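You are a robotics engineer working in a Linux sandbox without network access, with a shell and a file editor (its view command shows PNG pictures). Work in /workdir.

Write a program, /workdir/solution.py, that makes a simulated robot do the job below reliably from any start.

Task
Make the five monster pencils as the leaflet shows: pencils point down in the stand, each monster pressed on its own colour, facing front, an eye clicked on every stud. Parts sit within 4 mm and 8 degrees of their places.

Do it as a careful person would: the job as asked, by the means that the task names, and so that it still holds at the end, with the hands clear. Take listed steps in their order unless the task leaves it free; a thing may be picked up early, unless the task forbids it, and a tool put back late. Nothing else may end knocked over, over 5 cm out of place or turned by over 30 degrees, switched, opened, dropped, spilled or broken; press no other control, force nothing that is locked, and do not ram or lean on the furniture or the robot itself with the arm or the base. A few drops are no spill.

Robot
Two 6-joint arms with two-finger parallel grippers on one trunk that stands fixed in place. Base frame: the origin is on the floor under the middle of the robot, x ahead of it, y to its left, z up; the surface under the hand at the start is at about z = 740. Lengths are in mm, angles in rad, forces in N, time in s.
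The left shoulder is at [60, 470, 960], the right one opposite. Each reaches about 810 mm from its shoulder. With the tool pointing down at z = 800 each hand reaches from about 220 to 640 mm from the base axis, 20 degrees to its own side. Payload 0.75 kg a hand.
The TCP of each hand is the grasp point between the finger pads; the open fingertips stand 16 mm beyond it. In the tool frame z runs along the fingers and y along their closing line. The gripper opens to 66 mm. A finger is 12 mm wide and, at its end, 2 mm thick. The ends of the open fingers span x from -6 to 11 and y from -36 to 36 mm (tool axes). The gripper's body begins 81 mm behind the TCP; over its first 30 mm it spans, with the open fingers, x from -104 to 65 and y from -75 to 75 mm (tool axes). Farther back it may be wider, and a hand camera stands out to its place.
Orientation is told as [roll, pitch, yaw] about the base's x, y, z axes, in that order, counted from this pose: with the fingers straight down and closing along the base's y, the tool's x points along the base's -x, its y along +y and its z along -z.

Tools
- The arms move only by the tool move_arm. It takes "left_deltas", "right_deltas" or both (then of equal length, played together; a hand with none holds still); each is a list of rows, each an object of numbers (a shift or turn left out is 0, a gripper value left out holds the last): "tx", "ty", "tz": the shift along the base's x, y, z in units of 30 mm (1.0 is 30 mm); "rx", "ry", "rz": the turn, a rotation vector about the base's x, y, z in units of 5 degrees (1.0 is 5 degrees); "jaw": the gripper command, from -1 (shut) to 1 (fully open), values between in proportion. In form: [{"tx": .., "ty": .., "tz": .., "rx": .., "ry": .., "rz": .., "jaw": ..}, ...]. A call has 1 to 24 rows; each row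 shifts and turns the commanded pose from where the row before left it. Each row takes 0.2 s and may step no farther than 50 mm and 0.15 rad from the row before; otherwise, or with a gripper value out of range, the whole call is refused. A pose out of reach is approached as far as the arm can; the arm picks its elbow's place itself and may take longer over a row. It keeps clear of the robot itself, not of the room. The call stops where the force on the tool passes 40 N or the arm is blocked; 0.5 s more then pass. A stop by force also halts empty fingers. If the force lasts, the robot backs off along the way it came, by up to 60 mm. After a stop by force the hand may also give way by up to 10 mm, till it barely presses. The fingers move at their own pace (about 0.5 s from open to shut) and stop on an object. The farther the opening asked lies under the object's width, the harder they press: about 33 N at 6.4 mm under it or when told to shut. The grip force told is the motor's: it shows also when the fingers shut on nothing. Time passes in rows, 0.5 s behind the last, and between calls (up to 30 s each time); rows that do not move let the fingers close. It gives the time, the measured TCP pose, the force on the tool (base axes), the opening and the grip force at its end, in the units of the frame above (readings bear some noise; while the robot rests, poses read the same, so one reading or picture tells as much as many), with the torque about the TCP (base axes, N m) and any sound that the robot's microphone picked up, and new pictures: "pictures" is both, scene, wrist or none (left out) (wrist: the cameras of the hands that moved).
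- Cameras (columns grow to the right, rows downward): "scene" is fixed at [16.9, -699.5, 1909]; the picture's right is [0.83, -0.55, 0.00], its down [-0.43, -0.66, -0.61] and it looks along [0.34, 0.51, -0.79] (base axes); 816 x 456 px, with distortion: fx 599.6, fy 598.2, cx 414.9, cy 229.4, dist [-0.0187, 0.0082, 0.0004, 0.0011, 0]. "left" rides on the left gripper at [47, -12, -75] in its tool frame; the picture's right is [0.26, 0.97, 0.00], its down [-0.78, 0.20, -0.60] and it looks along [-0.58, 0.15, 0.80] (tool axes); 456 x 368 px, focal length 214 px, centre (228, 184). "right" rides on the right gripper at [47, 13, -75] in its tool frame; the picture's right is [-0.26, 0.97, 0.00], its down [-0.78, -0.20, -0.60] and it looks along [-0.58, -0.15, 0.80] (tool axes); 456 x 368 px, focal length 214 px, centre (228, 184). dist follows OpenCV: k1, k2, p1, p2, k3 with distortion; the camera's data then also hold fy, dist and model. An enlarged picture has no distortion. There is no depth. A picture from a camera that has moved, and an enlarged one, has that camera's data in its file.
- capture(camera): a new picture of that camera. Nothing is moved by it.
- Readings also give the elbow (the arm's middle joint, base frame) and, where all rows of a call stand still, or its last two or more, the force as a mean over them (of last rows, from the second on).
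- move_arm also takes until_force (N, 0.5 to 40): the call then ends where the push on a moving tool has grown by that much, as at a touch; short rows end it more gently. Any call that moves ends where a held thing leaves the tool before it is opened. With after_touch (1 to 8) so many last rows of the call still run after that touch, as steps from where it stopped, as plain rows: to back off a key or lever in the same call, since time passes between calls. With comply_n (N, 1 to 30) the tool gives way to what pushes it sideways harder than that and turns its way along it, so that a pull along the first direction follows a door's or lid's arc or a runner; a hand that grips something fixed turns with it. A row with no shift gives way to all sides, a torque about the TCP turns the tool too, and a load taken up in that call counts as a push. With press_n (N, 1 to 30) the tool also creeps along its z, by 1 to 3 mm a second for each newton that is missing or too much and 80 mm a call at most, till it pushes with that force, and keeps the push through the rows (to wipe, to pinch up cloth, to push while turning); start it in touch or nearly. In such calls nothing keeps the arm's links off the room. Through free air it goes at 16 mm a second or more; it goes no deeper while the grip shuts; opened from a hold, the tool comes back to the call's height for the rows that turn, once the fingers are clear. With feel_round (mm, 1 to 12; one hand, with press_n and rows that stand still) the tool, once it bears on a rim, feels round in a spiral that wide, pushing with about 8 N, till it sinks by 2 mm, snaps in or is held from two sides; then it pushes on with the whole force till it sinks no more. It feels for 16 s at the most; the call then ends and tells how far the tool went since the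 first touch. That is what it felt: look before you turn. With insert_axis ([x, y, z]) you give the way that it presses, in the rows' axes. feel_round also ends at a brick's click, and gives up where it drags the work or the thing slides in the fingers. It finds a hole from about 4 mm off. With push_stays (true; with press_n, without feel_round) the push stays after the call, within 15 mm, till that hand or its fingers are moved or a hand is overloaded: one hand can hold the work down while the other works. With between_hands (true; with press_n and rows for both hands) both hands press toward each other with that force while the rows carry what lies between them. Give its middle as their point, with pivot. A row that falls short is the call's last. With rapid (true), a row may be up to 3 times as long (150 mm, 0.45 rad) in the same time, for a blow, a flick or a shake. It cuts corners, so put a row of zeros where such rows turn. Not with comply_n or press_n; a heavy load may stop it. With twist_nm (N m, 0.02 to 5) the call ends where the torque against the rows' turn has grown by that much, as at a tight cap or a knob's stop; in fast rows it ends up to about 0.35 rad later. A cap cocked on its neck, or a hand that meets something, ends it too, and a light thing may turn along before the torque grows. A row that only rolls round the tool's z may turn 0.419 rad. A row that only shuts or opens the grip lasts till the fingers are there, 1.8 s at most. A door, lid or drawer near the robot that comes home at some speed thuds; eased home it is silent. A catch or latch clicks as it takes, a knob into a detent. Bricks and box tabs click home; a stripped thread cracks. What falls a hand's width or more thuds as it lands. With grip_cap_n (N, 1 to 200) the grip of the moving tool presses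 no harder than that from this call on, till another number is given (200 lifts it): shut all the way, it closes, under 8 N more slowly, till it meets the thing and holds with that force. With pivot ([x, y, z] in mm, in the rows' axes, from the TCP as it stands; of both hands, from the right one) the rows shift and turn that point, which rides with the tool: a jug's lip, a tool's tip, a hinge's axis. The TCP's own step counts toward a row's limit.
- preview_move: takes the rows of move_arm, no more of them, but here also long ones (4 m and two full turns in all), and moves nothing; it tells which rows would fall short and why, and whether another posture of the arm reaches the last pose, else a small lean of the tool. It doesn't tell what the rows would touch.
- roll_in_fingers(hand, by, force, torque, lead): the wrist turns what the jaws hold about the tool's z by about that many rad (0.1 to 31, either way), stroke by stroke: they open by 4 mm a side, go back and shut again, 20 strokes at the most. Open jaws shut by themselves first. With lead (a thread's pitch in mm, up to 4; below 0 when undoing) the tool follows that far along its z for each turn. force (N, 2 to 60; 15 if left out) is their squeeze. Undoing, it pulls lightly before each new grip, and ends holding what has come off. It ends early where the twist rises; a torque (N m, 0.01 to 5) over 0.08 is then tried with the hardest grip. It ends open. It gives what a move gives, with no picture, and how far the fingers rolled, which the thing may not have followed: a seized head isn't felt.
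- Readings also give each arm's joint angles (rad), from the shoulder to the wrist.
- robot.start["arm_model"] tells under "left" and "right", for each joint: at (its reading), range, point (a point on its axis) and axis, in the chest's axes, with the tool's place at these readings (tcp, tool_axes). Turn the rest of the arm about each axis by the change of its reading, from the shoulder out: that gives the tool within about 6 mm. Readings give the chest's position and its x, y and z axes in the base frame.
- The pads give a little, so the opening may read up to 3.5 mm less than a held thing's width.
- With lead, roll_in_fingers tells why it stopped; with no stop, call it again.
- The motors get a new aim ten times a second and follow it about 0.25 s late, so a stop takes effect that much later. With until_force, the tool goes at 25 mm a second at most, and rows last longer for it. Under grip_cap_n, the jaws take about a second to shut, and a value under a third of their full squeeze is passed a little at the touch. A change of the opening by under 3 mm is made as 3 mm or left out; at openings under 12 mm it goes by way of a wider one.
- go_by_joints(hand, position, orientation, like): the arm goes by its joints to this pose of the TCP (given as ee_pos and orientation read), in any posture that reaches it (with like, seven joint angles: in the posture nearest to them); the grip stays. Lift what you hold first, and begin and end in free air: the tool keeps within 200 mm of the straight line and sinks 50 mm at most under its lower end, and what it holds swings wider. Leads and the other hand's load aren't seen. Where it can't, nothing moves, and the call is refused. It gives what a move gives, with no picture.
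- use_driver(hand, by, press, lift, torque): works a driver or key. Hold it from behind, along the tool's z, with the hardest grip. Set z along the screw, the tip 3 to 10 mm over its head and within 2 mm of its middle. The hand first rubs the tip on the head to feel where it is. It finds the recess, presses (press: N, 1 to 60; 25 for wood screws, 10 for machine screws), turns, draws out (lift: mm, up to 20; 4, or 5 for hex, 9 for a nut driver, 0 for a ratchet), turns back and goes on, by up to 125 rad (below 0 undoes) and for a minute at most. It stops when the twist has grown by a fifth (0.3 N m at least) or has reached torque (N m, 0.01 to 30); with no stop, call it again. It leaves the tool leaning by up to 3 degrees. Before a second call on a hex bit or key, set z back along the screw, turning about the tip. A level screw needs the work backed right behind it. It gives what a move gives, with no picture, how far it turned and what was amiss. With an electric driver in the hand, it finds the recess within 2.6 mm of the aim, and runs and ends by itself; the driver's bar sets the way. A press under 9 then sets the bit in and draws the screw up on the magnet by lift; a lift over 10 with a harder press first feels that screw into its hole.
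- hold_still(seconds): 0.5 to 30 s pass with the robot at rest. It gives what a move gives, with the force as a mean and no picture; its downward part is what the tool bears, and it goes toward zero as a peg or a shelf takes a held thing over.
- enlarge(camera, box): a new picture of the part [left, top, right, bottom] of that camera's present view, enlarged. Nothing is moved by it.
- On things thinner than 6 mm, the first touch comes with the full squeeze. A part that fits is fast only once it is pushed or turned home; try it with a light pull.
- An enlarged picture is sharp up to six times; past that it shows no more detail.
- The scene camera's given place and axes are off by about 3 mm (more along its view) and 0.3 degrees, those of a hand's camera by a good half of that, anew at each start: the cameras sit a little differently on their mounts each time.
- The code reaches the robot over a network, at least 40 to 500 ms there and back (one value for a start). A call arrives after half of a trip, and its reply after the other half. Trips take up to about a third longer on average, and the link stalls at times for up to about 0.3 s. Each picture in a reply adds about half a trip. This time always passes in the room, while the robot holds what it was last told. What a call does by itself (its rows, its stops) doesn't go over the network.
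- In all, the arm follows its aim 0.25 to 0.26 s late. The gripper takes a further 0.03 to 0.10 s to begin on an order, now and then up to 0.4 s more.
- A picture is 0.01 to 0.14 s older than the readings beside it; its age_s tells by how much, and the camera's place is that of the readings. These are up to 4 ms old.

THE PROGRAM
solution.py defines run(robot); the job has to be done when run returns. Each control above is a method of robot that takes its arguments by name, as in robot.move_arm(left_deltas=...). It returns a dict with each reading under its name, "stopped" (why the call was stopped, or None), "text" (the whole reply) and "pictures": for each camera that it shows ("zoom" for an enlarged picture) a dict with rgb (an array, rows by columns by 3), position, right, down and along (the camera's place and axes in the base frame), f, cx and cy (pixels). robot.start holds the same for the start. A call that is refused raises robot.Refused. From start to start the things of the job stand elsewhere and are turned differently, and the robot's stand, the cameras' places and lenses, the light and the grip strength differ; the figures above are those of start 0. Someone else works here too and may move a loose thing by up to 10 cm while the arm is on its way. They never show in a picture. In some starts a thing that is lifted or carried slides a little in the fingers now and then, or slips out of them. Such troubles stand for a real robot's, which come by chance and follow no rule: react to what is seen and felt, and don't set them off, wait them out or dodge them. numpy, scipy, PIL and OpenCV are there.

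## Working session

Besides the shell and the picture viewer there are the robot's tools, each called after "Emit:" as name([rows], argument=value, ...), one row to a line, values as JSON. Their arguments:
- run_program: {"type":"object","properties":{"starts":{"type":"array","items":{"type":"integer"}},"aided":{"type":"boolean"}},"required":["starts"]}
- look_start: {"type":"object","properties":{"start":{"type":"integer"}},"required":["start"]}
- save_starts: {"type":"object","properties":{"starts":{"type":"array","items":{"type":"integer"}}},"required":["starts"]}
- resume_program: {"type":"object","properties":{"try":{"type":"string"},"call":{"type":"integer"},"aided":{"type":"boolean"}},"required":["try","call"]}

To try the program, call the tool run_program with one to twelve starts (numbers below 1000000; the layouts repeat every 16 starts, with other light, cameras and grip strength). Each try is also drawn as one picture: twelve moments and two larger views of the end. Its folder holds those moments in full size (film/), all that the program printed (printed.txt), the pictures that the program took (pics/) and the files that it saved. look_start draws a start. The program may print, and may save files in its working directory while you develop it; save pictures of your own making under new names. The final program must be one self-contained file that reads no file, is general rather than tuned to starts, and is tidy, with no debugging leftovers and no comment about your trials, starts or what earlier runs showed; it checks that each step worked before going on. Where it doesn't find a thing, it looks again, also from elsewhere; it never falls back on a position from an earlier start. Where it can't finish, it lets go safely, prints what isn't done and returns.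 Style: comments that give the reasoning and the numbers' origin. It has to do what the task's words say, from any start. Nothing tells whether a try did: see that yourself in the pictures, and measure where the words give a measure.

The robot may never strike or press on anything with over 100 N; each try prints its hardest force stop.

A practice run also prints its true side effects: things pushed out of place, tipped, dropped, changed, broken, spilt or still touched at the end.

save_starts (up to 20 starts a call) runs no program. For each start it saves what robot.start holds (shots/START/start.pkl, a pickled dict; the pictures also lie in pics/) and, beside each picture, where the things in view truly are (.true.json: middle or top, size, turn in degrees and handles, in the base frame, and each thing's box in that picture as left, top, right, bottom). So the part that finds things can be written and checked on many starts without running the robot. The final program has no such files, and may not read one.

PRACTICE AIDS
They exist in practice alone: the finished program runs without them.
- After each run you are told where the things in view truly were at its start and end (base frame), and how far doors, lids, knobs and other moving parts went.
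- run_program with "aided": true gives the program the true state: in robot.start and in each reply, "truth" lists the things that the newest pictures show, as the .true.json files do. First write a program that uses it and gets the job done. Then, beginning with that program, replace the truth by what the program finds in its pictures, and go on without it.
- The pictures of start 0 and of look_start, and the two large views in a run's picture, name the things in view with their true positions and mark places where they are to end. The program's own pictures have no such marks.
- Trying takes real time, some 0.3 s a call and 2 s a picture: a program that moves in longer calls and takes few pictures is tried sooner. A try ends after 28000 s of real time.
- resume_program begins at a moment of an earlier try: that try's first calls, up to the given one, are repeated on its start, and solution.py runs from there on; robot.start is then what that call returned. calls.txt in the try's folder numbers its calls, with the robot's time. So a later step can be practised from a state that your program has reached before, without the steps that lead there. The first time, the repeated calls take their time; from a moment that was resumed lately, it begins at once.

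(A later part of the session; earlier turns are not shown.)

```bash
cd /workdir; cat src/j_look.py
```

```text
# ---------------------------------------------------------------- looking closely

def toward(azimuth, weight=1.):
    """A wish that the line of sight heads this way; 40 degrees off costs `weight`."""
    return lambda sight: weight * (wrap(heading(sight) - azimuth) / 0.7) ** 2


def athwart(line):
    """A wish that it heads across this line: 50 degrees or more from it, and 32 at least."""
    def wish(sight):
        apart = np.abs(np.sin(heading(sight) - heading(line)))
        return np.where(apart > 0.53, 2 * ramp(apart, 0.77, 0.53) ** 2, np.inf)
    return wish


def anyhow(sight):
    return 0.


def face(rig, target, rises, wish, parts, heights=()):
    """Bring a free hand's camera to face the target, which lies in these parts. Gives the arm.

    The picture also shows the points at `heights` over the target. The hand stays higher than a
    monster on the mat, in case someone has moved one.
    """
    choices, low = [], solid([600, 0, rig.world.level], (600, 1500, 40))
    for arm in rig.arms:
        other = rig.other(arm)
        if not arm.held:
            busy = other.solids(None if other.held else PARKED)
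            hidden_by, keep_off = rig.world.solids(parts) + busy, rig.world.solids() + busy + [low]
            choices.append((arm, *vantage(arm, target + np.outer((0, *heights), UP), rises, wish, hidden_by, keep_off)))
    arm, q, cost = min(choices, key=lambda choice: choice[2])
    log('  face', arm.name, target, cost)  #dev
    if q is None:
        raise Unseen('no hand can get a look at %s' % target.round())
    other = rig.other(arm)
    if not other.held:
        other.park()
    arm.travel(q, hold=2, jaw=OPEN)
    return arm


def inspect_pencil(view, pencil, across):
    """Bring a pencil's line up to date, in the plane that it spans with `across`."""
    across = unit(across - pencil.axes[:, 2] * (across @ pencil.axes[:, 2]))
    sheet = Mosaic([view], pencil.place, (115, 45), 1, (pencil.axes[:, 2], across))
    middle, way, score = find_line(sheet, pencil.colour, np.arange(-24, 25, 2.))
    along = (middle - pencil.place) @ way
    log('   pencil line', pencil.axes.T @ (middle - pencil.place), np.degrees(way @ across), score)  #dev
    if score < 0.12:
        raise Missing('the %s is not where it was' % pencil)
    pencil.move(middle - along * way, rotation(np.cross(pencil.axes[:, 2], way)) @ pencil.axes)


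def from_above(sight):
    return 3 + 3 * sight[:, 2]


def inspect_monster(rig, monster):
    """Find a standing monster's pose from two sides: its place by its studs, its turn by its mouth.

    On its pencil it leans by some degrees, which the shaft shows; the mouth would seem turned by that.
    """
    colour, own = monster.colour, [monster, *monster.eyes.values(), rig.world.pencils[monster.colour]]
    upright = rig.world.pencil_top(colour) if monster.placed else monster.place     # it may have swung over
    monster.move(np.r_[(monster.place + upright)[:2] / 2, upright[2]], turn(2, heading(monster.axes[:, 0])))
    top = monster.place + FLANGE * UP
    above = face(rig, top, (-70, -62, -54), from_above, own).zoom(top, 54)
    first, angle = sight_crown(above, monster, top, 22, np.radians(np.arange(-90, 90, 4)))
    if first.score < 0.22:
        log('   above', first.score)  #dev
        raise (Trouble if monster.placed else Missing)('the %s is not where it was' % monster)
    top = first.at_height(top[2])
    monster.move(top - FLANGE * UP, turn(2, angle * (not monster.placed or abs(angle) < 0.6)) @ monster.axes)
    observer = face(rig, monster.place, (-36, -28, -20), toward(heading(monster.axes[:, 0])), own, (26, -38))
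    front = observer.zoom(monster.place - 5 * UP + 8 * bool(monster.eyes) * UP, 62)
    second, _ = sight_crown(front, monster, top, 9)
    top, miss = meeting([first, second])
    top, axes = second.nearest(top), np.eye(3)      # the two hands may disagree by some mm
    higher = EYE_HEIGHT * len(monster.eyes) / len(studs_of(colour))     # where eyes were seen instead of studs
    if monster.placed:
        shaft = sight_shaft(front, colour, top - 68 * UP, 10)
        if shaft.score < 0.2:
            log('   shaft', shaft.score)  #dev
            raise Trouble('the %s is not on its pencil' % monster)
        axes = rotation(np.cross(UP, unit(top + higher * UP - shaft.point)))
    place = top + higher * UP - (FLANGE + higher) * axes[:, 2]
    angle, plain = face_turn(front, colour, place, axes)
    log('   monster', place, np.degrees(angle), 'pair', np.degrees(heading(monster.axes[:, 0])), 'scores', first.score, second.score, plain, 'miss', miss, 'lean', np.degrees(axes[:2, 2]), true(rig, 'monster', place))  #dev
    if second.score < 0.18 or miss > 4 or plain < 0.12 or abs(place[2] - monster.place[2]) > 9:
        raise Trouble('the %s is not as it should be' % monster)
    monster.move(place, turn(2, angle))
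    return above


def inspect_eye(rig, eye):
    """Find an upright eye's pose by its ball and its pupil, from above."""
    above = face(rig, eye.place, (-75, -67, -59), from_above, [eye]).zoom(eye.place, 36)
    pupil = sight_pupil(above, eye.place + eye.axes @ PUPIL, 12)
    ball = sight_ball(above, pupil.at_height(eye.place[2] + PUPIL[2]) - PUPIL[2] * UP, 13)
    place = ball.at_height(eye.place[2])
    back = place - pupil.at_height(eye.place[2] + PUPIL[2])
    log('   eye', place, np.degrees(heading(back)), 'scores', ball.score, pupil.score, norm(back[:2]), true(rig, 'eye', place))  #dev
    if ball.score < 0.18 or pupil.score < 0.25 or abs(norm(back[:2]) + PUPIL[0]) > 1.8:
        rig.world.blanks.append(eye.place)
        raise Missing('the eye is not where it was')
    eye.move(place, turn(2, heading(back)))


def look_round(rig, part, rises, half):
    """Close-ups of a part on the mat from three sides."""
    return [face(rig, part.place, rises, toward(azimuth, 2), [part]).zoom(part.place, half) for azimuth in (2.1, 0, -2.1)]


def search_eye(rig, eye):
    """Find roughly how an eye rests, by its pupil and its smooth collar. One that has tipped lies on its face or back.

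    One grip can roll it by 72 degrees, so no more is noted; what is left shows at the next search.
    """
    yaws, pitches = combinations(np.radians(np.arange(0, 360, 6)), np.radians(np.arange(-156, 204, 12)))
    turned = turn(2, yaws) @ turn(1, pitches)
    scores, pupils, collars = np.zeros(len(turned)), turned[None] @ PUPIL, -9 * turned[None, :, :, 2]
    for view in look_round(rig, eye, (-48, -38), 44):
        ball = sight_ball(view, eye.place, 22)
        if ball.score > 0.18:
            eye.move(ball.at_height(eye.place[2]), eye.axes)
            patch = Patch(view, eye.place, 20)
            ribs, on_ball = patch.blur(grooves(patch)[1], 0.5), (norm(patch.at, axis=2) < 8.5) & (patch.grey < 248)
            smooth = (ramp(ribs, np.percentile(ribs[norm(patch.at, axis=2) < 8.5], 70) + 1e-3, 0) - 0.35) * on_ball
            for image, points in (patch.blur(np.maximum(pupil_score(patch), 0), 1.5), pupils), (patch.blur(smooth, 3) / 2, collars):
                scores += (patch.shown_at(image, eye.place + points) * (points @ patch.sight < 3))[0]   # unless behind the ball
        log('   fallen?', ball.score, eye.place, scores.max(), np.degrees([yaws[scores.argmax()], pitches[scores.argmax()]]), true(rig, 'eye', eye.place))  #dev
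    if scores.max() < 0.15:
        rig.world.blanks.append(eye.place)
        raise Missing('the eye is not where it was')
    eye.move(eye.place, turn(2, yaws[scores.argmax()]) @ turn(1, np.clip(pitches[scores.argmax()], -1.25, 1.25)))


def search_monster(rig, monster):
    """Find roughly how a monster rests on the mat: its studs show whether it stands, or which way it lies."""
    level = rig.world.level
    seen = [sight_body(view, monster.colour, monster.place) for view in look_round(rig, monster, (-38, -30), 64)]
    middle, miss = meeting([body for body, _, _ in seen])
    ways = np.r_[[UP], turn(2, np.radians(np.arange(0, 360, 6)))[:, :, 0]]
    scores = sum(patch.shown_at(patch.blur(studs, 8), body.nearest(middle) + 24 * ways[None])[0] for body, patch, studs in seen)
    log('   fallen?', middle, miss, scores[0], scores.max(), np.degrees(heading(scores ** 2 @ ways)), true(rig, 'monster', middle))  #dev
    if miss > 6 or scores.max() < 0.02:
        raise Missing('the %s is not where it was' % monster)
    if scores.max() > 1.5 * scores[0]:      # its middle is 15 high on its back, 23 on its side
        monster.move(np.r_[middle[:2], np.clip(middle[2] + 2, level + 15, level + 23)], lying(unit(scores[1:] ** 2 @ ways[1:])))
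    else:
        faces = [face_turn(patch.view, monster.colour, body.point + 3 * UP, np.eye(3)) for body, patch, _ in seen]
        log('   faces', np.array(faces) * [57.3, 100])  #dev
        monster.move(np.r_[middle[:2], level - SOCKET], turn(2, max(faces, key=lambda found: found[1])[0]))


def inspect_loose(rig, part):
    """Find a loose monster's or eye's pose. One that the survey left in doubt may have fallen."""
    search, inspect = (search_eye, inspect_eye) if part.kind == 'eye' else (search_monster, inspect_monster)
    if part.doubt > 0.4:
        search(rig, part)
    if not part.fallen():
        inspect(rig, part)
    part.known, part.doubt = True, float(part.fallen())


def sight_twice(arm, p, R, guess, sight, reach):
    """Find a point with an arm's own camera: from beside a pose, then from about there, where it stays.

    The arms' errors, up to 7 mm between them, hardly change over so short a way. So what is
    measured like this at taking and again at placing fits together within a millimetre.
    """
    def look(sideways, expected):
        shifts = np.transpose(combinations(np.arange(-54, 37, 6), sideways, (0, -8, -16, -28, -44, -62)))
        q, seen = arm.joints(p + shifts @ R.T, R), (expected - p) @ R - shifts
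        steep = -unit(seen - arm.mount[0]) @ R[2]
        cost = (arm.strain(q) + np.abs(shifts) @ [1 / 40, -1 / 30, 1 / 25] + 3 * ramp(steep, 0.5, 0.2) ** 2
                + 24 * ramp(arm.outlook(seen), 24, -16) ** 2 + 9 * ramp(arm.clearance(q, arm.obstacles()), 14, 2) ** 2)
        best = np.argmin(cost + arm.rig.whim(len(q)))
        log('   look', shifts[best], arm.outlook(seen)[best], steep[best], arm.clearance(q[best], arm.obstacles()), cost[best])  #dev
        arm.travel(q[best], hold=2)
        return sight(arm.zoom(expected, reach + 24), expected, reach), shifts[best, 1]

    first, side = look((60, -60, 50, -50, 40, -40), guess)
    if first.score < 0.3:
        first = max(first, look(np.copysign([60, 50, 40], -side), guess)[0], key=lambda sighting: sighting.score)
    second, _ = look((0,), first.point if first.score > 0.22 else guess)
    point, miss = meeting([first, second])
    log('   twice', point, 'd', point - guess, 'miss', miss, 'scores', first.score, second.score)  #dev
    if miss > 1 or abs(point[2] - guess[2]) > 8 or min(first.score, second.score) < 0.22:
        raise Trouble('the thing at %s is not as expected' % guess.round())
    return point


def sight_hole(arm, pencil):
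    """Measure a held pencil and its hole with the other hand's camera. Gives the hole.

    A picture tells exactly how far left or right of the hole the pencil is, wherever its camera
    truly stands. So a second one, from another side if that can be had, settles the rest.
    """
    rig, hole = arm.rig, arm.rig.world.hole(pencil.colour)
    across, sight = pencil.axes[:, 0], None     # the pads keep the pencil in the plane between them
    for _ in range(2):
        try:
            observer = face(rig, hole + 55 * UP, (-35, -25), athwart(across), [pencil], (-55, 40, 80))
        except Unseen:
            if sight is None:
                raise
            break
        view = rig.kept(observer.view(observer.picture()))  #dev
        #final view = observer.view(observer.picture())
        inspect_pencil(view, pencil, across)
        arm.hold(pencil)
        top = Mosaic([view], hole, 22, 0.5)
        seen, score = top.best(top.blur(1 - top.ring(top.grey, 0, 5.4) / (top.ring(top.grey, 7.2, 10) + 1), 0.7) * (norm(top.at, axis=2) < 12))
        log('   hole', seen - hole, score)  #dev
        if score < 0.2:
            raise Missing('the hole for the %s is not where it was' % pencil)
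        normal = np.cross(UP, seen - view.place)
        hole = seen if sight is None else hole + across * ((seen - hole) @ normal) / (across @ normal)
        across = sight = unit(np.cross(normal, UP))
        if arm.clearance(arm.q, observer.solids())[0] < 0: log('   OVERLAP')  #dev
    log('   pencil in grip', arm.grip.at, np.degrees(arm.grip.axes[1, 2]), hole - rig.world.hole(pencil.colour))  #dev
    return hole


def sight_socket(arm, pencil):
    """Measure a held monster against the pencil just under it, with the other hand's camera.

    The soft body may sit 3 off between the pads, and the socket forgives 1. Each level view
    tells how far left or right of the pencil it is; the grip is corrected by that.
    """
    rig, monster, wish = arm.rig, arm.held, anyhow
    lines, misses = [[0.25, 0, 0], [0, 0.25, 0], UP], [0., 0., 0.]      # what no view tells stays as it was
    neck = pencil.place + (PENCIL_LENGTH / 2 - 7) * pencil.axes[:, 2]
    for _ in range(2):
        try:
            view = face(rig, neck + 17 * UP, (-4, 4, 12), wish, [monster, pencil], (22, -22)).zoom(neck + 24 * UP, 38)
        except Unseen:
            break
        socket, foot = monster.place + SOCKET * monster.axes[:, 2], sight_foot(view, monster)
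        shaft = sight_shaft(view, pencil.colour, neck + foot.point - socket, 5)
        across, wish = unit(np.cross(socket - view.place, UP)), athwart(socket - view.place)
        log('   socket', across * 10, (foot.point - socket - shaft.point + neck) @ across, 'frames', shaft.point - neck, 'gap', socket[2] - neck[2] - 7, 'scores', foot.score, shaft.score)  #dev
        pickle.dump((monster.colour, socket, monster.place, monster.axes, neck, tuple(foot), tuple(shaft), view.__dict__), open('peeks.pkl', 'ab'))  #dev
        if foot.score > 0.8 and shaft.score > 0.3:
            lines.append(across)
            misses.append((foot.point - socket - shaft.point + neck) @ across)
    miss = np.linalg.lstsq(lines, misses, rcond=None)[0]
    log('   socket is off by', miss, 'tool', arm.pose()[1].T @ miss)  #dev
    monster.move(monster.place + miss, monster.axes)
    arm.hold(monster)
    rig.other(arm).park()


class Imprint(Patch):
    """The fine grain of a part between the fingers, in the tool's axes: it shows whether the part slides."""

    def __init__(self, arm, at, kind):
        half = 14 if kind == 'eye' else 24
        super().__init__(View(arm.enlarged(at, half + 6), *arm.mount, arm.balance), at, half, half / 80)
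        shade = np.log(self.grey + 20)
        grain = self.blur(shade, 0.8 * self.step) - self.blur(shade, 2.5 * self.step)
        self.grain = grain / (np.sqrt(self.blur(grain ** 2, 6 * self.step)) + 0.005)       # alike in sun and shade
        with open('imprints.pkl', 'ab') as f: pickle.dump((arm.rig.calls, kind, self.rgb.astype(np.uint8)), f)  #dev

    def since(self, earlier):
        """How far the part has moved across the line of sight; how alike it looks there, and where it was."""
        match = cv2.matchTemplate(self.grain, earlier.grain[40:-40, 40:-40], cv2.TM_CCOEFF_NORMED)
        _, alike, _, corner = cv2.minMaxLoc(match)
        log('   imprint', (np.array(corner) - 40) * self.step, alike, match[36:45, 36:45].max())  #dev
        return (np.array(corner) - 40) * self.step @ self.directions, alike, match[36:45, 36:45].max()
```

```bash
cd /workdir; cat src/b_arm.py
```

```text
# ---------------------------------------------------------------- the arms

# Link lengths and joint ranges are those of robot.start["arm_model"], less its idle third joint.
# The wrist's pitch is kept above 0.25 and the elbow above 0.6: where two axes line up, or the
# arm is straight, rows fall short.
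UPPER_ARM = np.array([59.55, 0., 300.])
FOREARM, HAND = 300., 199.7
LOWEST = np.array([-3.0, -1.75, 0.6, -2.98, 0.25, -2.98])
HIGHEST = np.array([3.0, 1.17, 2.95, 2.98, 2.1, 2.98])
# Measured on the joints: how far an aim has to reverse before the joint follows (friction),
# how far a joint hangs under its aim, and how far it gives for each N mm of load.
PLAY = np.array([5, 34, 12, 7, 7, 7]) * 1e-3
SAG = np.array([0, 16, 5, 0, 2, 0]) * 1e-3
GIVE = np.array([4, 5, 1.5, 17, 3.5, 40]) * 1e-6
OPEN = 66.
PARKED = np.array([0.25, -0.5, 2.1, 0., 1.3, 0.2])      # drawn back, high over its own side


def hand_balls(side, gap):
    """Balls (x, y, z, radius in tool axes) that fill the hand at an opening.

    A finger is a wedge, 12 wide and 2.5 thick at its end and 58 by 20 at its root. Behind the
    fingers come their rail, the motor, the camera on one side and its counterweight on the other.
    """
    balls = []
    for z, across, finger in itertools.product((14.8, 11, 6, 0, -9, -21, -36, -54), (-1, 0, 1), (-1, 1)):
        back = 17 - z
        radius = 1.25 + 0.128 * back
        balls.append((2.5 - 0.035 * back + across * (5.7 + 0.33 * back - radius),
                      finger * (gap / 2 + 1.25 + 0.238 * back), z, radius))
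    balls += [(x, y, -84, 13) for x in (-6, 18) for y in np.linspace(-63, 63, 8)]
    balls += [(-3, 0, z, 40) for z in (-125, -160, -200)]
    balls += [(53, 15 * side, -81, 17), (38, 12 * side, -95, 16), (-82, 0, -105, 30), (-50, 0, -120, 22)]
    return np.array(balls, float)


def way_out(R):
    """The way off a part: in the plane between the pads, half way between upward and backward."""
    return unit(UP - R[2, 1] * R[:, 1] - R[:, 2])


class Grip(NamedTuple):
    """A part's origin and axes in the tool's axes; or arrays of them, for many grips."""
    at: np.ndarray
    axes: np.ndarray

    def pose(self, place, axes):
        """The tool's pose when the part has this one."""
        R = axes @ np.swapaxes(self.axes, -1, -2)
        return place - (R @ self.at[..., None])[..., 0], R

    def only(self, index):
        return Grip(self.at[index], self.axes[index])


class Arm:
    """One arm: its kinematics, what it must keep clear of, and its moves.

    `q` are the true joint angles (the readings plus the calibrated offsets). The tool
    move_arm takes shifts of a commanded pose; `aim` is that pose, kept as joint readings.
    """

    def __init__(self, rig, name):
        self.rig, self.name = rig, name
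        self.side = 1 if name == 'right' else -1
        self.shoulder = np.array([60., -470. * self.side, 960.])
        self.offset = np.zeros(6)
        self.slack = np.zeros(6)        # which end of its play each joint lies at
        self.held = self.origin = None      # the part in the hand and where it lay
        self.grip = self.imprint = None     # how it sits there and how it looked when gripped
        self.balance = np.ones(3)       # the camera's white balance
        self.reading = None
        start = rig.robot.start
        self.read(start)
        self.aim = self.reading.copy()
        p, R = self.pose()
        camera = (start.get('pictures') or {}).get(name) or rig.robot.capture(camera=name)['pictures'][name]  #dev
        #final camera = start['pictures'][name]
        axes = Rotation.from_matrix(np.stack([camera[k] for k in ('right', 'down', 'along')], 1)).as_matrix()
        self.mount = self.told_mount = R.T @ (camera['position'] - p), R.T @ axes
        self.lens = camera['f'], np.array([camera['cx'], camera['cy']]), np.array(camera['rgb'].shape[1::-1])

    # -- kinematics

    def chain(self, q):
        """Elbow, wrist, TCP and tool axes for one set of joint angles or an array of them."""
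        waist = turn(2, self.side * q[..., 0])
        elbow = self.shoulder + waist @ turn(1, q[..., 1]) @ UPPER_ARM
        forearm = waist @ turn(1, q[..., 1] + q[..., 2])
        wrist = elbow + FOREARM * forearm[..., 2]
        R = forearm @ turn(2, self.side * q[..., 3]) @ turn(1, q[..., 4]) @ turn(2, self.side * q[..., 5])
        return elbow, wrist, wrist + HAND * R[..., 2], R

    def joints(self, p, R):
        """Joint angles for tool poses, elbow up and wrist pitched forward; NaN out of reach."""
        w = p - HAND * R[..., 2] - self.shoulder
        upper, crank = norm(UPPER_ARM), np.arctan2(UPPER_ARM[0], UPPER_ARM[2])
        bend = np.arccos(np.clip(((w * w).sum(-1) - upper ** 2 - FOREARM ** 2) / (2 * upper * FOREARM), -1, 1))
        lean = (np.arctan2(norm(w[..., :2], axis=-1), w[..., 2])
                - np.arctan2(FOREARM * np.sin(bend), upper + FOREARM * np.cos(bend)))
        M = np.swapaxes(turn(2, heading(w)) @ turn(1, lean + bend), -1, -2) @ R
        q = np.stack([self.side * heading(w), lean - crank, bend + crank,
                      self.side * np.arctan2(M[..., 1, 2], M[..., 0, 2]), np.arccos(np.clip(M[..., 2, 2], -1, 1)),
                      self.side * np.arctan2(M[..., 2, 1], -M[..., 2, 0])], -1)
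        return np.where(((q > LOWEST) & (q < HIGHEST)).all(-1, keepdims=True), q, np.nan)

    def jacobian(self, q, point=np.zeros(3)):
        """Shift of a point of the tool (three rows) and its turn (three more) for each joint."""
        _, _, p, R = self.chain(np.r_[[q], q + 1e-5 * np.eye(6)])
        p = p + R @ point
        return np.c_[p[1:] - p[0], turn_between(R[0], R[1:])].T / 1e-5

    @staticmethod
    def strain(q):
        """Zero well within the joints' ranges, one at an end of one, infinite out of reach."""
        margin = np.minimum(q - LOWEST, HIGHEST - q)
        return np.nan_to_num((np.maximum(1 - margin / 0.35, 0) ** 2).sum(-1), nan=np.inf)

    @property
    def q(self):
        return self.reading + self.offset

    def pose(self):
        return self.chain(self.q)[2:]

    def where(self, point):
        p, R = self.pose()
        return p + R @ point

    def local(self, point):
        p, R = self.pose()
        return R.T @ (point - p)

    def read(self, reply):
        """Take over a reply. The joint readings are coarse (1.5 mrad), so the told pose refines them."""
        q = np.delete(reply[self.name + '_joint angles'], 2)
        _, _, p, R = self.chain(q)
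        told = Rotation.from_euler('xyz', reply[self.name + '_orientation']).as_matrix() @ DOWNWARD
        weight = 1 / np.repeat([0.12, 1e-3, 6e-4], [3, 3, 6])
        miss = np.r_[reply[self.name + '_ee_pos'] - p, turn_between(R, told), np.zeros(6)]
        q = q + np.linalg.lstsq(np.r_[self.jacobian(q), np.eye(6)] * weight[:, None], miss * weight, rcond=None)[0]
        if self.reading is not None:    # a joint that creeps toward its aim uses up its slack
            self.slack = np.clip(self.slack - (q - self.reading), -PLAY / 2, PLAY / 2)
        self.reading = q
        self.gap = reply[self.name + '_finger_gap']
        self.force = np.array(reply.get(self.name + '_mean force', reply[self.name + '_force']))
        if self.held:
            self.held.move(self.where(self.grip.at), self.pose()[1] @ self.grip.axes)

    def hold(self, part):
        """Note that the part, where it now is, rides with the tool."""
        self.held, self.grip = part, Grip(self.local(part.place), self.pose()[1].T @ part.axes)
        part.known = False

    def lose(self):
        """Note that the hand is empty; gives what it held."""
        part, self.held, self.grip = self.held, None, None
        return part

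    # -- keeping clear

    def solids(self, q=None):
        """This arm as an obstacle for the other one."""
        elbow, wrist, p, R = self.chain(self.q if q is None else q)
        half = self.gap / 2
        return ([rod(self.shoulder, elbow, 55), rod(elbow, wrist, 48), rod(wrist, p - 125 * R[:, 2], 42),
                 solid(p + R @ [6, 0, -84], (24, 75, 12), 0, R),
                 solid(p + R @ [0, 0, -50], (24, half + 22, 22), 3, R),
                 solid(p + R @ [2, 0, -18], (15, half + 12, 12), 2, R),
                 solid(p + R @ [2, 0, 5], (9, half + 5, 11), 1, R)]
                + [solid(p + R @ b[:3], radius=b[3]) for b in hand_balls(self.side, 0)[-4:]])

    def balls(self):
        """Balls that fill the hand as it now is, and then its load."""
        balls = hand_balls(self.side, self.gap)
        if self.held:
            load = self.held.balls()
            balls = np.r_[balls, np.c_[self.grip.at + load[:, :3] @ self.grip.axes.T, load[:, 3]]]
        return balls

    def clearance(self, q, solids, gap=None):
        """Least distance of hand, forearm and load from the solids; -inf for a pose out of reach.

        With a gap, it is that of the hand alone at this opening.
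        """
        q = np.atleast_2d(q)
        clear = np.full(len(q), -np.inf)
        reached = ~np.isnan(q[:, 0])
        elbow, wrist, p, R = self.chain(q[reached])
        balls = self.balls() if gap is None else hand_balls(self.side, gap)
        forearm = elbow[:, None] + np.linspace(0, 0.85, 6)[:, None] * (wrist - elbow)[:, None]
        points = np.concatenate([p[:, None] + balls[:, :3] @ np.swapaxes(R, 1, 2), forearm], 1)
        clear[reached] = (distance(points, solids) - np.r_[balls[:, 3], np.full(6, 45)]).min(1, initial=np.inf)
        return clear

    def obstacles(self, without=()):
        return self.rig.world.solids((self.held, *without)) + self.rig.other(self).solids()

    def between(self, q0, q1, step):
        """Joint angles from q0 (left out) to q1, so close that no part of the hand moves over `step`."""
        lever = np.array([650, 650, 480, 220, 220, 130])
        n = int(max(norm((q1 - q0) * lever) / step, np.abs(q1 - q0).sum() / 0.145)) + 1   # a row turns 0.15 at most
        return q0 + (q1 - q0) * np.arange(1, n + 1)[:, None] / n

    def route(self, goal, solids):
        """Corners of a clear way in joint space: straight, or by random poses above the two ends."""
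        ends = np.array([self.q, goal])
        at_ends = self.clearance(ends, solids)
        tcp = self.chain(ends)[2]

        def clear(q0, q1, strict):
            # 22 mm covers the arm's lag and sag; next to an end the room there has to do
            way = self.between(q0, q1, 14)
            from_ends = norm(self.chain(way)[2][:, None] - tcp, axis=2)
            wanted = np.minimum((at_ends - 3 + 0.25 * strict * from_ends).min(1), 12 + 10 * strict)
            return (self.clearance(way, solids) > wanted).all()

        if clear(*ends, 1):
            return [goal]
        rng = np.random.default_rng(self.rig.calls)
        trees = [[[ends[0]]], [[ends[1]]]]
        for attempt in range(900):
            k, strict, wild = attempt % 2, ramp(attempt, 700, 60), rng.random()
            branch = trees[k][rng.integers(len(trees[k]))] if attempt % 6 > 1 and attempt > 30 else trees[k][0]
            _, _, p, R = self.chain(branch[-1])
            via = self.joints(p + rng.uniform([-120, -60, 0], [30, 60, 140]) * [wild, wild, 1],
                              rotation(rng.normal(0, 0.15 * wild, 3)) @ R)
            if np.isnan(via[0]) or attempt % 5 == 4:
                via = branch[-1] + rng.uniform(0.1, 0.7, 6) * (PARKED - branch[-1])
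            if not clear(branch[-1], via, strict):
                continue
            trees[k].append(branch + [via])
            for far in trees[1 - k][:1] + trees[1 - k][1:][-3:]:
                if clear(via, far[-1], strict):
                    corners = trees[k][-1] + far[::-1]
                    if attempt > 60: log('  route attempts', attempt)  #dev
                    return (corners[::-1] if k else corners)[1:]
        raise Trouble('no clear way for the %s arm' % self.name)

    # -- moving

    def send(self, aims, hold=0, jaw=None, **options):
        """Play joint aims as rows, then `hold` still rows. Gives the last reply."""
        _, _, p, R = self.chain(np.array([self.aim, *aims]))
        rows = []
        if len(aims):
            steps = np.c_[np.diff(p, axis=0) / 30, np.degrees(turn_between(R[:-1], R[1:])) / 5]
            rows = [dict(zip(('tx', 'ty', 'tz', 'rx', 'ry', 'rz'), step)) for step in steps.tolist()]
        rows += [{'tx': 0.} for _ in range(hold)]
        if jaw is not None:
            rows[0]['jaw'] = float(np.clip(2 * jaw / OPEN - 1, -1, 1))
        for first in range(0, len(rows), 24):
            reply = self.rig.call('move_arm', **{self.name + '_deltas': rows[first:first + 24]}, **options)
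            if reply['stopped']:        # the robot then takes the measured pose as the commanded one
                self.aim, self.slack = self.reading.copy(), np.zeros(6)
                raise Trouble('the %s arm was stopped: %s' % (self.name, reply['stopped']))
        if len(aims):
            self.aim = aims[-1].copy()
        return reply

    def follow(self, way, step, anew=False, **options):
        """Go through true joint angles. Each aim leads its joint by half the play, so none lags.

        A short move keeps the sag that the arm has now; a long one (`anew`) starts from the usual.
        """
        hang = -SAG if anew else self.aim - self.reading - self.slack
        slack, last, aims = self.slack, self.q, [self.aim]
        for q, size in zip(way, np.broadcast_to(step, len(way))):
            slack, last = np.clip(slack + 6 * (q - last), -PLAY / 2, PLAY / 2), q
            aims += list(self.between(aims[-1], q - self.offset + hang + slack, min(size, 28)))
        reply = self.send(aims[1:], **options)
        self.slack = slack
        return reply

    def travel(self, goal, without=(), **options):
        """Go to joint angles by a clear way, slowly where things are near."""
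        if np.isnan(goal).any():
            raise Trouble('the %s arm cannot reach its goal' % self.name)
        solids = self.obstacles(without)
        corners = [self.q] + self.route(goal, solids)
        way = np.concatenate([self.between(a, b, 24) for a, b in zip(corners, corners[1:])])
        room = self.clearance(way, solids)
        log('  travel', self.name, self.chain(goal)[2], len(corners) - 2, 'room', room.min())  #dev
        self.follow(way, np.clip(0.6 * room, 8, 28), anew=True, **options)
        if np.abs(self.aim - self.reading).max() > 0.07: log('   lag', (self.aim - self.reading) * 1000, self.reading * 10)  #dev
        (_, _, p, R), (_, _, aimed, turned) = self.chain(self.reading), self.chain(self.aim)
        if norm(aimed - p) > 40 or norm(turn_between(R, turned)) > 0.17:     # twice the most lag: a row fell short
            self.aim, self.slack = self.reading - SAG, np.zeros(6)
            raise Trouble('the %s arm did not get where it was sent' % self.name)

    def straight(self, p, R):
        """Joint angles along a straight line of the tool, about every 5 mm."""
        p0, R0 = self.pose()
        swing = turn_between(R0, R)
        share = np.linspace(0, 1, int(max(norm(p - p0) / 5, norm(swing) / 0.03)) + 2)[1:, None]
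        return self.joints(p0 + share * (p - p0), rotation(share * swing) @ R0)

    def slide(self, p, R=None, step=10, **options):
        """Move the tool straight to a pose, `step` mm a row."""
        way = self.straight(p, self.pose()[1] if R is None else R)
        if np.isnan(way).any() or np.abs(np.diff(np.r_[[self.q], way], axis=0)).max() > 0.4:
            raise Trouble('the %s arm cannot go straight there' % self.name)
        stride = max(1, int(step / 8))
        return self.follow(way[::-stride][::-1], 1.6 * step, **options)

    def retreat(self, shift):
        """Move the tool straight by so much, or as far as it reaches."""
        p, R = self.pose()
        way = self.straight(p + shift, R)
        way = way[np.logical_and.accumulate(np.abs(np.diff(np.r_[[self.q], way], axis=0)).max(1) < 0.2)]
        self.follow(way, 13, hold=1)

    def nudge(self, point, target, R, within, sink=0.):
        """One correction of a point of the tool toward a target, by the readings.

        A joint that has to reverse first crosses its play, which is uncertain; so this uses the
        set of joints that promises the least miss, in units of `within`, that doubt counted in.
        With `sink`, the shoulder lowers the aim by so much while the others keep the line.
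        """
        J, within = self.jacobian(self.q, point), np.array(within)
        miss = np.r_[target - self.where(point), turn_between(self.pose()[1], R)]
        used, drive = np.array(list(itertools.product((0., 1.), repeat=6))), np.zeros(6)
        if sink:
            drive[1] = sink / -J[2, 1]
            used, miss, within[2] = used[used[:, 1] == 0], miss - J @ drive, np.inf
            drive[1] += 0.8 * (np.sign(sink) * PLAY[1] / 2 - self.slack[1])
        J, miss = J / within[:, None], miss / within
        Js = J * used[:, None]
        moves = np.linalg.solve(np.swapaxes(Js, 1, 2) @ Js + 100 * np.eye(6), (miss @ Js)[..., None])[..., 0]
        cross = (np.sign(moves) * PLAY / 2 - self.slack) * used
        doubt = norm(J, axis=0) * (0.12 * np.abs(cross) + 0.15 * np.abs(moves))
        best = np.argmin(((moves @ J.T - miss) ** 2 + doubt ** 2).sum(1))
        change, before, slack = drive + moves[best] + 0.7 * cross[best], self.reading, self.slack
        reply = self.send(self.between(self.aim, self.aim + change, 20), hold=1)
        went = self.reading - before
        self.slack = np.where((np.abs(went) > 2e-3) & (went * change > 0), np.sign(change) * PLAY / 2,
                              np.clip(slack + change - went, -PLAY / 2, PLAY / 2))
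        return reply

    def settle(self, point, target, R, within, tries):
        """Correct till the miss (three shifts, three turns) is within bounds, or the tries are used up."""
        for attempt in range(tries + 1):
            miss = np.r_[target - self.where(point), turn_between(self.pose()[1], R)]
            if (np.abs(miss) < within).all() or attempt == tries:
                log('   settle', self.name, attempt, miss[:3], np.degrees(miss[3:]))  #dev
                return
            self.nudge(point, target, R, within)

    def drift(self, point):
        """How the tool turns for each mm that a point of it sinks while the wrist's joints rest."""
        J = self.jacobian(self.q, point)
        return J[3:, :3] @ np.linalg.solve(J[:3, :3], -UP)

    def give(self, point):
        """How far the shoulder gives for each newton that pushes a point of the tool upward."""
        return GIVE[1] * -self.jacobian(self.q, point)[2, 1]

    def lag(self, point):
        """The shoulder's lag behind its aim, as a push downward at a point of the tool; friction is in it."""
        return (self.aim - self.reading)[1] / self.give(point)

    def relax(self, point, friction):
        """Aim at where the arm is, so that it pushes no more and stays when it lets go.

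        `friction` is the lag at which the arm sank through free air.
        """
        self.slack, hang = np.array([0, PLAY[1] / 6, 0, 0, 0, 0]), -SAG
        hang[1] = friction * self.give(point) - PLAY[1] / 3
        self.send(self.between(self.aim, self.reading + hang, 20), hold=1)

    def draw(self, point, way, far):
        """Raise a point of the tool by `far` along a line, keeping to it by the readings.

        A part that has clicked is never pulled: it would bring its pencil along.
        """
        start, R = self.where(point), self.pose()[1]
        for _ in range(int(far / 6) + 4):
            risen = self.where(point)[2] - start[2]
            if risen > far or self.held and self.rig.clicked():
                break
            self.nudge(point, start + way * (risen + 5) / way[2], R, (0.6, 0.6, 1, 0.012, 0.012, 0.03), -6)
            log('    draw', self.where(point) - start - way * (self.where(point)[2] - start[2]) / way[2], self.where(point)[2] - start[2], np.degrees(turn_between(R, self.pose()[1])), self.force)  #dev

    def fingers(self, gap, **options):
        return self.send([], hold=4, jaw=gap, **options)

    def park(self):
        if norm(self.q - PARKED) > 0.2:
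            self.travel(PARKED)

    # -- its camera

    def view(self, picture, reading=None):
        _, _, p, R = self.chain(self.q if reading is None else reading + self.offset)
        view = View(picture, p + R @ self.mount[0], R @ self.mount[1], self.balance)
        balls = hand_balls(self.side, self.gap)[:48]
        for finger in balls[0::2], balls[1::2]:
            skin = finger[:, None, :3] + (finger[:, None, 3:] + 1) * np.r_[np.eye(3), -np.eye(3)]
            outline = np.clip(view.project(p + skin.reshape(-1, 3) @ R.T), -9999, 9999)
            cv2.fillConvexPoly(view.open, cv2.convexHull(outline.astype(np.int32)), 0)
        return view

    def picture(self):
        """The whole picture, taken at rest."""
        return self.send([], hold=1, pictures='wrist')['pictures'][self.name]

    def pixel(self, point):
        """Where the camera shows a point of the tool, and how many pixels a mm is there (more off its axis)."""
        seen = (point - self.mount[0]) @ self.mount[1]
        (f, middle, _), deep = self.lens, np.maximum(seen[..., 2], 1)
        return f * seen[..., :2] / deep[..., None] + middle, f * norm(seen, axis=-1) / deep ** 2

    def outlook(self, points):
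        """How many mm round points of the tool the camera shows, past the fingers and the load."""
        at, large = self.pixel(points)
        balls = self.balls() if self.held else hand_balls(self.side, OPEN)
        balls = balls[balls[:, 2] > -60]
        sight, to_ball = points - self.mount[0], balls[:, :3] - self.mount[0]
        apart = np.arccos(unit(sight) @ unit(to_ball).T) - balls[:, 3] / norm(to_ball, axis=1)
        return np.minimum(np.minimum(at, self.lens[2] - at).min(1) / large, apart.min(1) * norm(sight, axis=1))

    def enlarged(self, point, half):
        """An enlarged picture of all within `half` mm of a point of the tool."""
        (at, large), size = self.pixel(point), self.lens[2]
        if (at < 0).any() or (at > size).any():
            raise Trouble('the %s camera does not face the thing' % self.name)
        scale = np.clip(2 * half * large / size[1], 1 / 6, 1)      # six times enlarged is as sharp as it gets
        corner = np.clip(at - size * scale / 2, 0, size * (1 - scale))
        box = np.r_[corner, corner + size * scale].round().astype(int).tolist()
        return self.rig.call('enlarge', camera=self.name, box=box)['pictures']['zoom']

    def zoom(self, point, half):
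        picture = self.enlarged(self.local(point), half)
        view, (_, _, p, R) = self.view(picture), self.chain(self.reading)
        view.place += picture['position'] - p - R @ self.told_mount[0]      # the arm creeps on after a move
        self.rig.kept(view)  #dev
        return view


class View:
    """A picture with the calibrated place and axes (right, down, along) of its camera.

    `open` marks what the hand's own fingers leave free.
    """

    def __init__(self, picture, place, axes, balance):
        self.rgb = np.minimum(picture['rgb'] * balance, 255).astype(np.uint8)
        self.place, self.axes, self.open = place, axes, np.ones(self.rgb.shape[:2], np.uint8)
        self.f, self.middle = picture['f'], np.array([picture['cx'], picture['cy']])

    def project(self, points):
        seen = (points - self.place) @ self.axes
        return self.f * seen[..., :2] / np.maximum(seen[..., 2:], 1e-3) + self.middle

    def rays(self, pixels):
        flat = (np.asarray(pixels) - self.middle) / self.f
        return unit(np.concatenate([flat, np.ones_like(flat[..., :1])], -1) @ self.axes.T)

    def sample(self, points, image=None):
        """The picture (or one made from it) at a 2D array of points; zero outside it."""
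        at = np.clip(self.project(points) - 0.5, -9, 9999).astype(np.float32)
        return cv2.remap(self.rgb if image is None else image, at[..., 0], at[..., 1], cv2.INTER_LINEAR)


class Rig:
    """The robot's two arms and the world that they work in."""

    def __init__(self, robot, world):
        self.robot, self.world, self.calls, self.heard = robot, world, 0, ''
        self.failures = 0       # attempts in a row that went wrong
        self.truth, self.nviews, self.tag = robot.start.get('truth'), 0, ''  #dev
        self.arms = Arm(self, 'left'), Arm(self, 'right')

    def other(self, arm):
        return self.arms[arm is self.arms[0]]

    def clicked(self):
        """Whether a snap was heard since a part was last gripped."""
        return 'snap' in self.heard

    def whim(self, shape):
        """Random costs that grow with each failure, so that the next attempt goes another way."""
        return min(self.failures, 4) * np.random.default_rng(self.calls).random(shape)

    def call(self, name, **arguments):
        try:
            reply = getattr(self.robot, name)(**arguments)
        except self.robot.Refused as refusal:
            raise Trouble('the robot refused: %s' % refusal) from refusal
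        self.calls += 1
        self.heard += ''.join(line for line in reply['text'].splitlines() if line.startswith('heard'))
        self.time = reply.get('time', getattr(self, 'time', 0))  #dev
        self.truth = reply.get('truth', self.truth)  #dev
        for line in reply['text'].split('\n'):  #dev
            if not line.startswith(('time', 'left_', 'right_', 'left: ', 'right: ', 'chest', 'taken', 'stops so', 'left joints', 'right joints')) and 'times; it' not in line: log('    >>', self.calls, line)  #dev
        if 'left_joint angles' in reply:
            for arm in self.arms:
                arm.read(reply)
        return reply

    def kept(self, view):  #dev
        self.nviews += 1; view.n = self.nviews; view.truth = self.truth; view.tag = self.tag; view.hands = [(a.pose(), a.gap) for a in self.arms]  #dev
        with open('views.pkl', 'ab') as f: pickle.dump({**view.__dict__, 'call': self.calls}, f)  #dev
        return view  #dev
```

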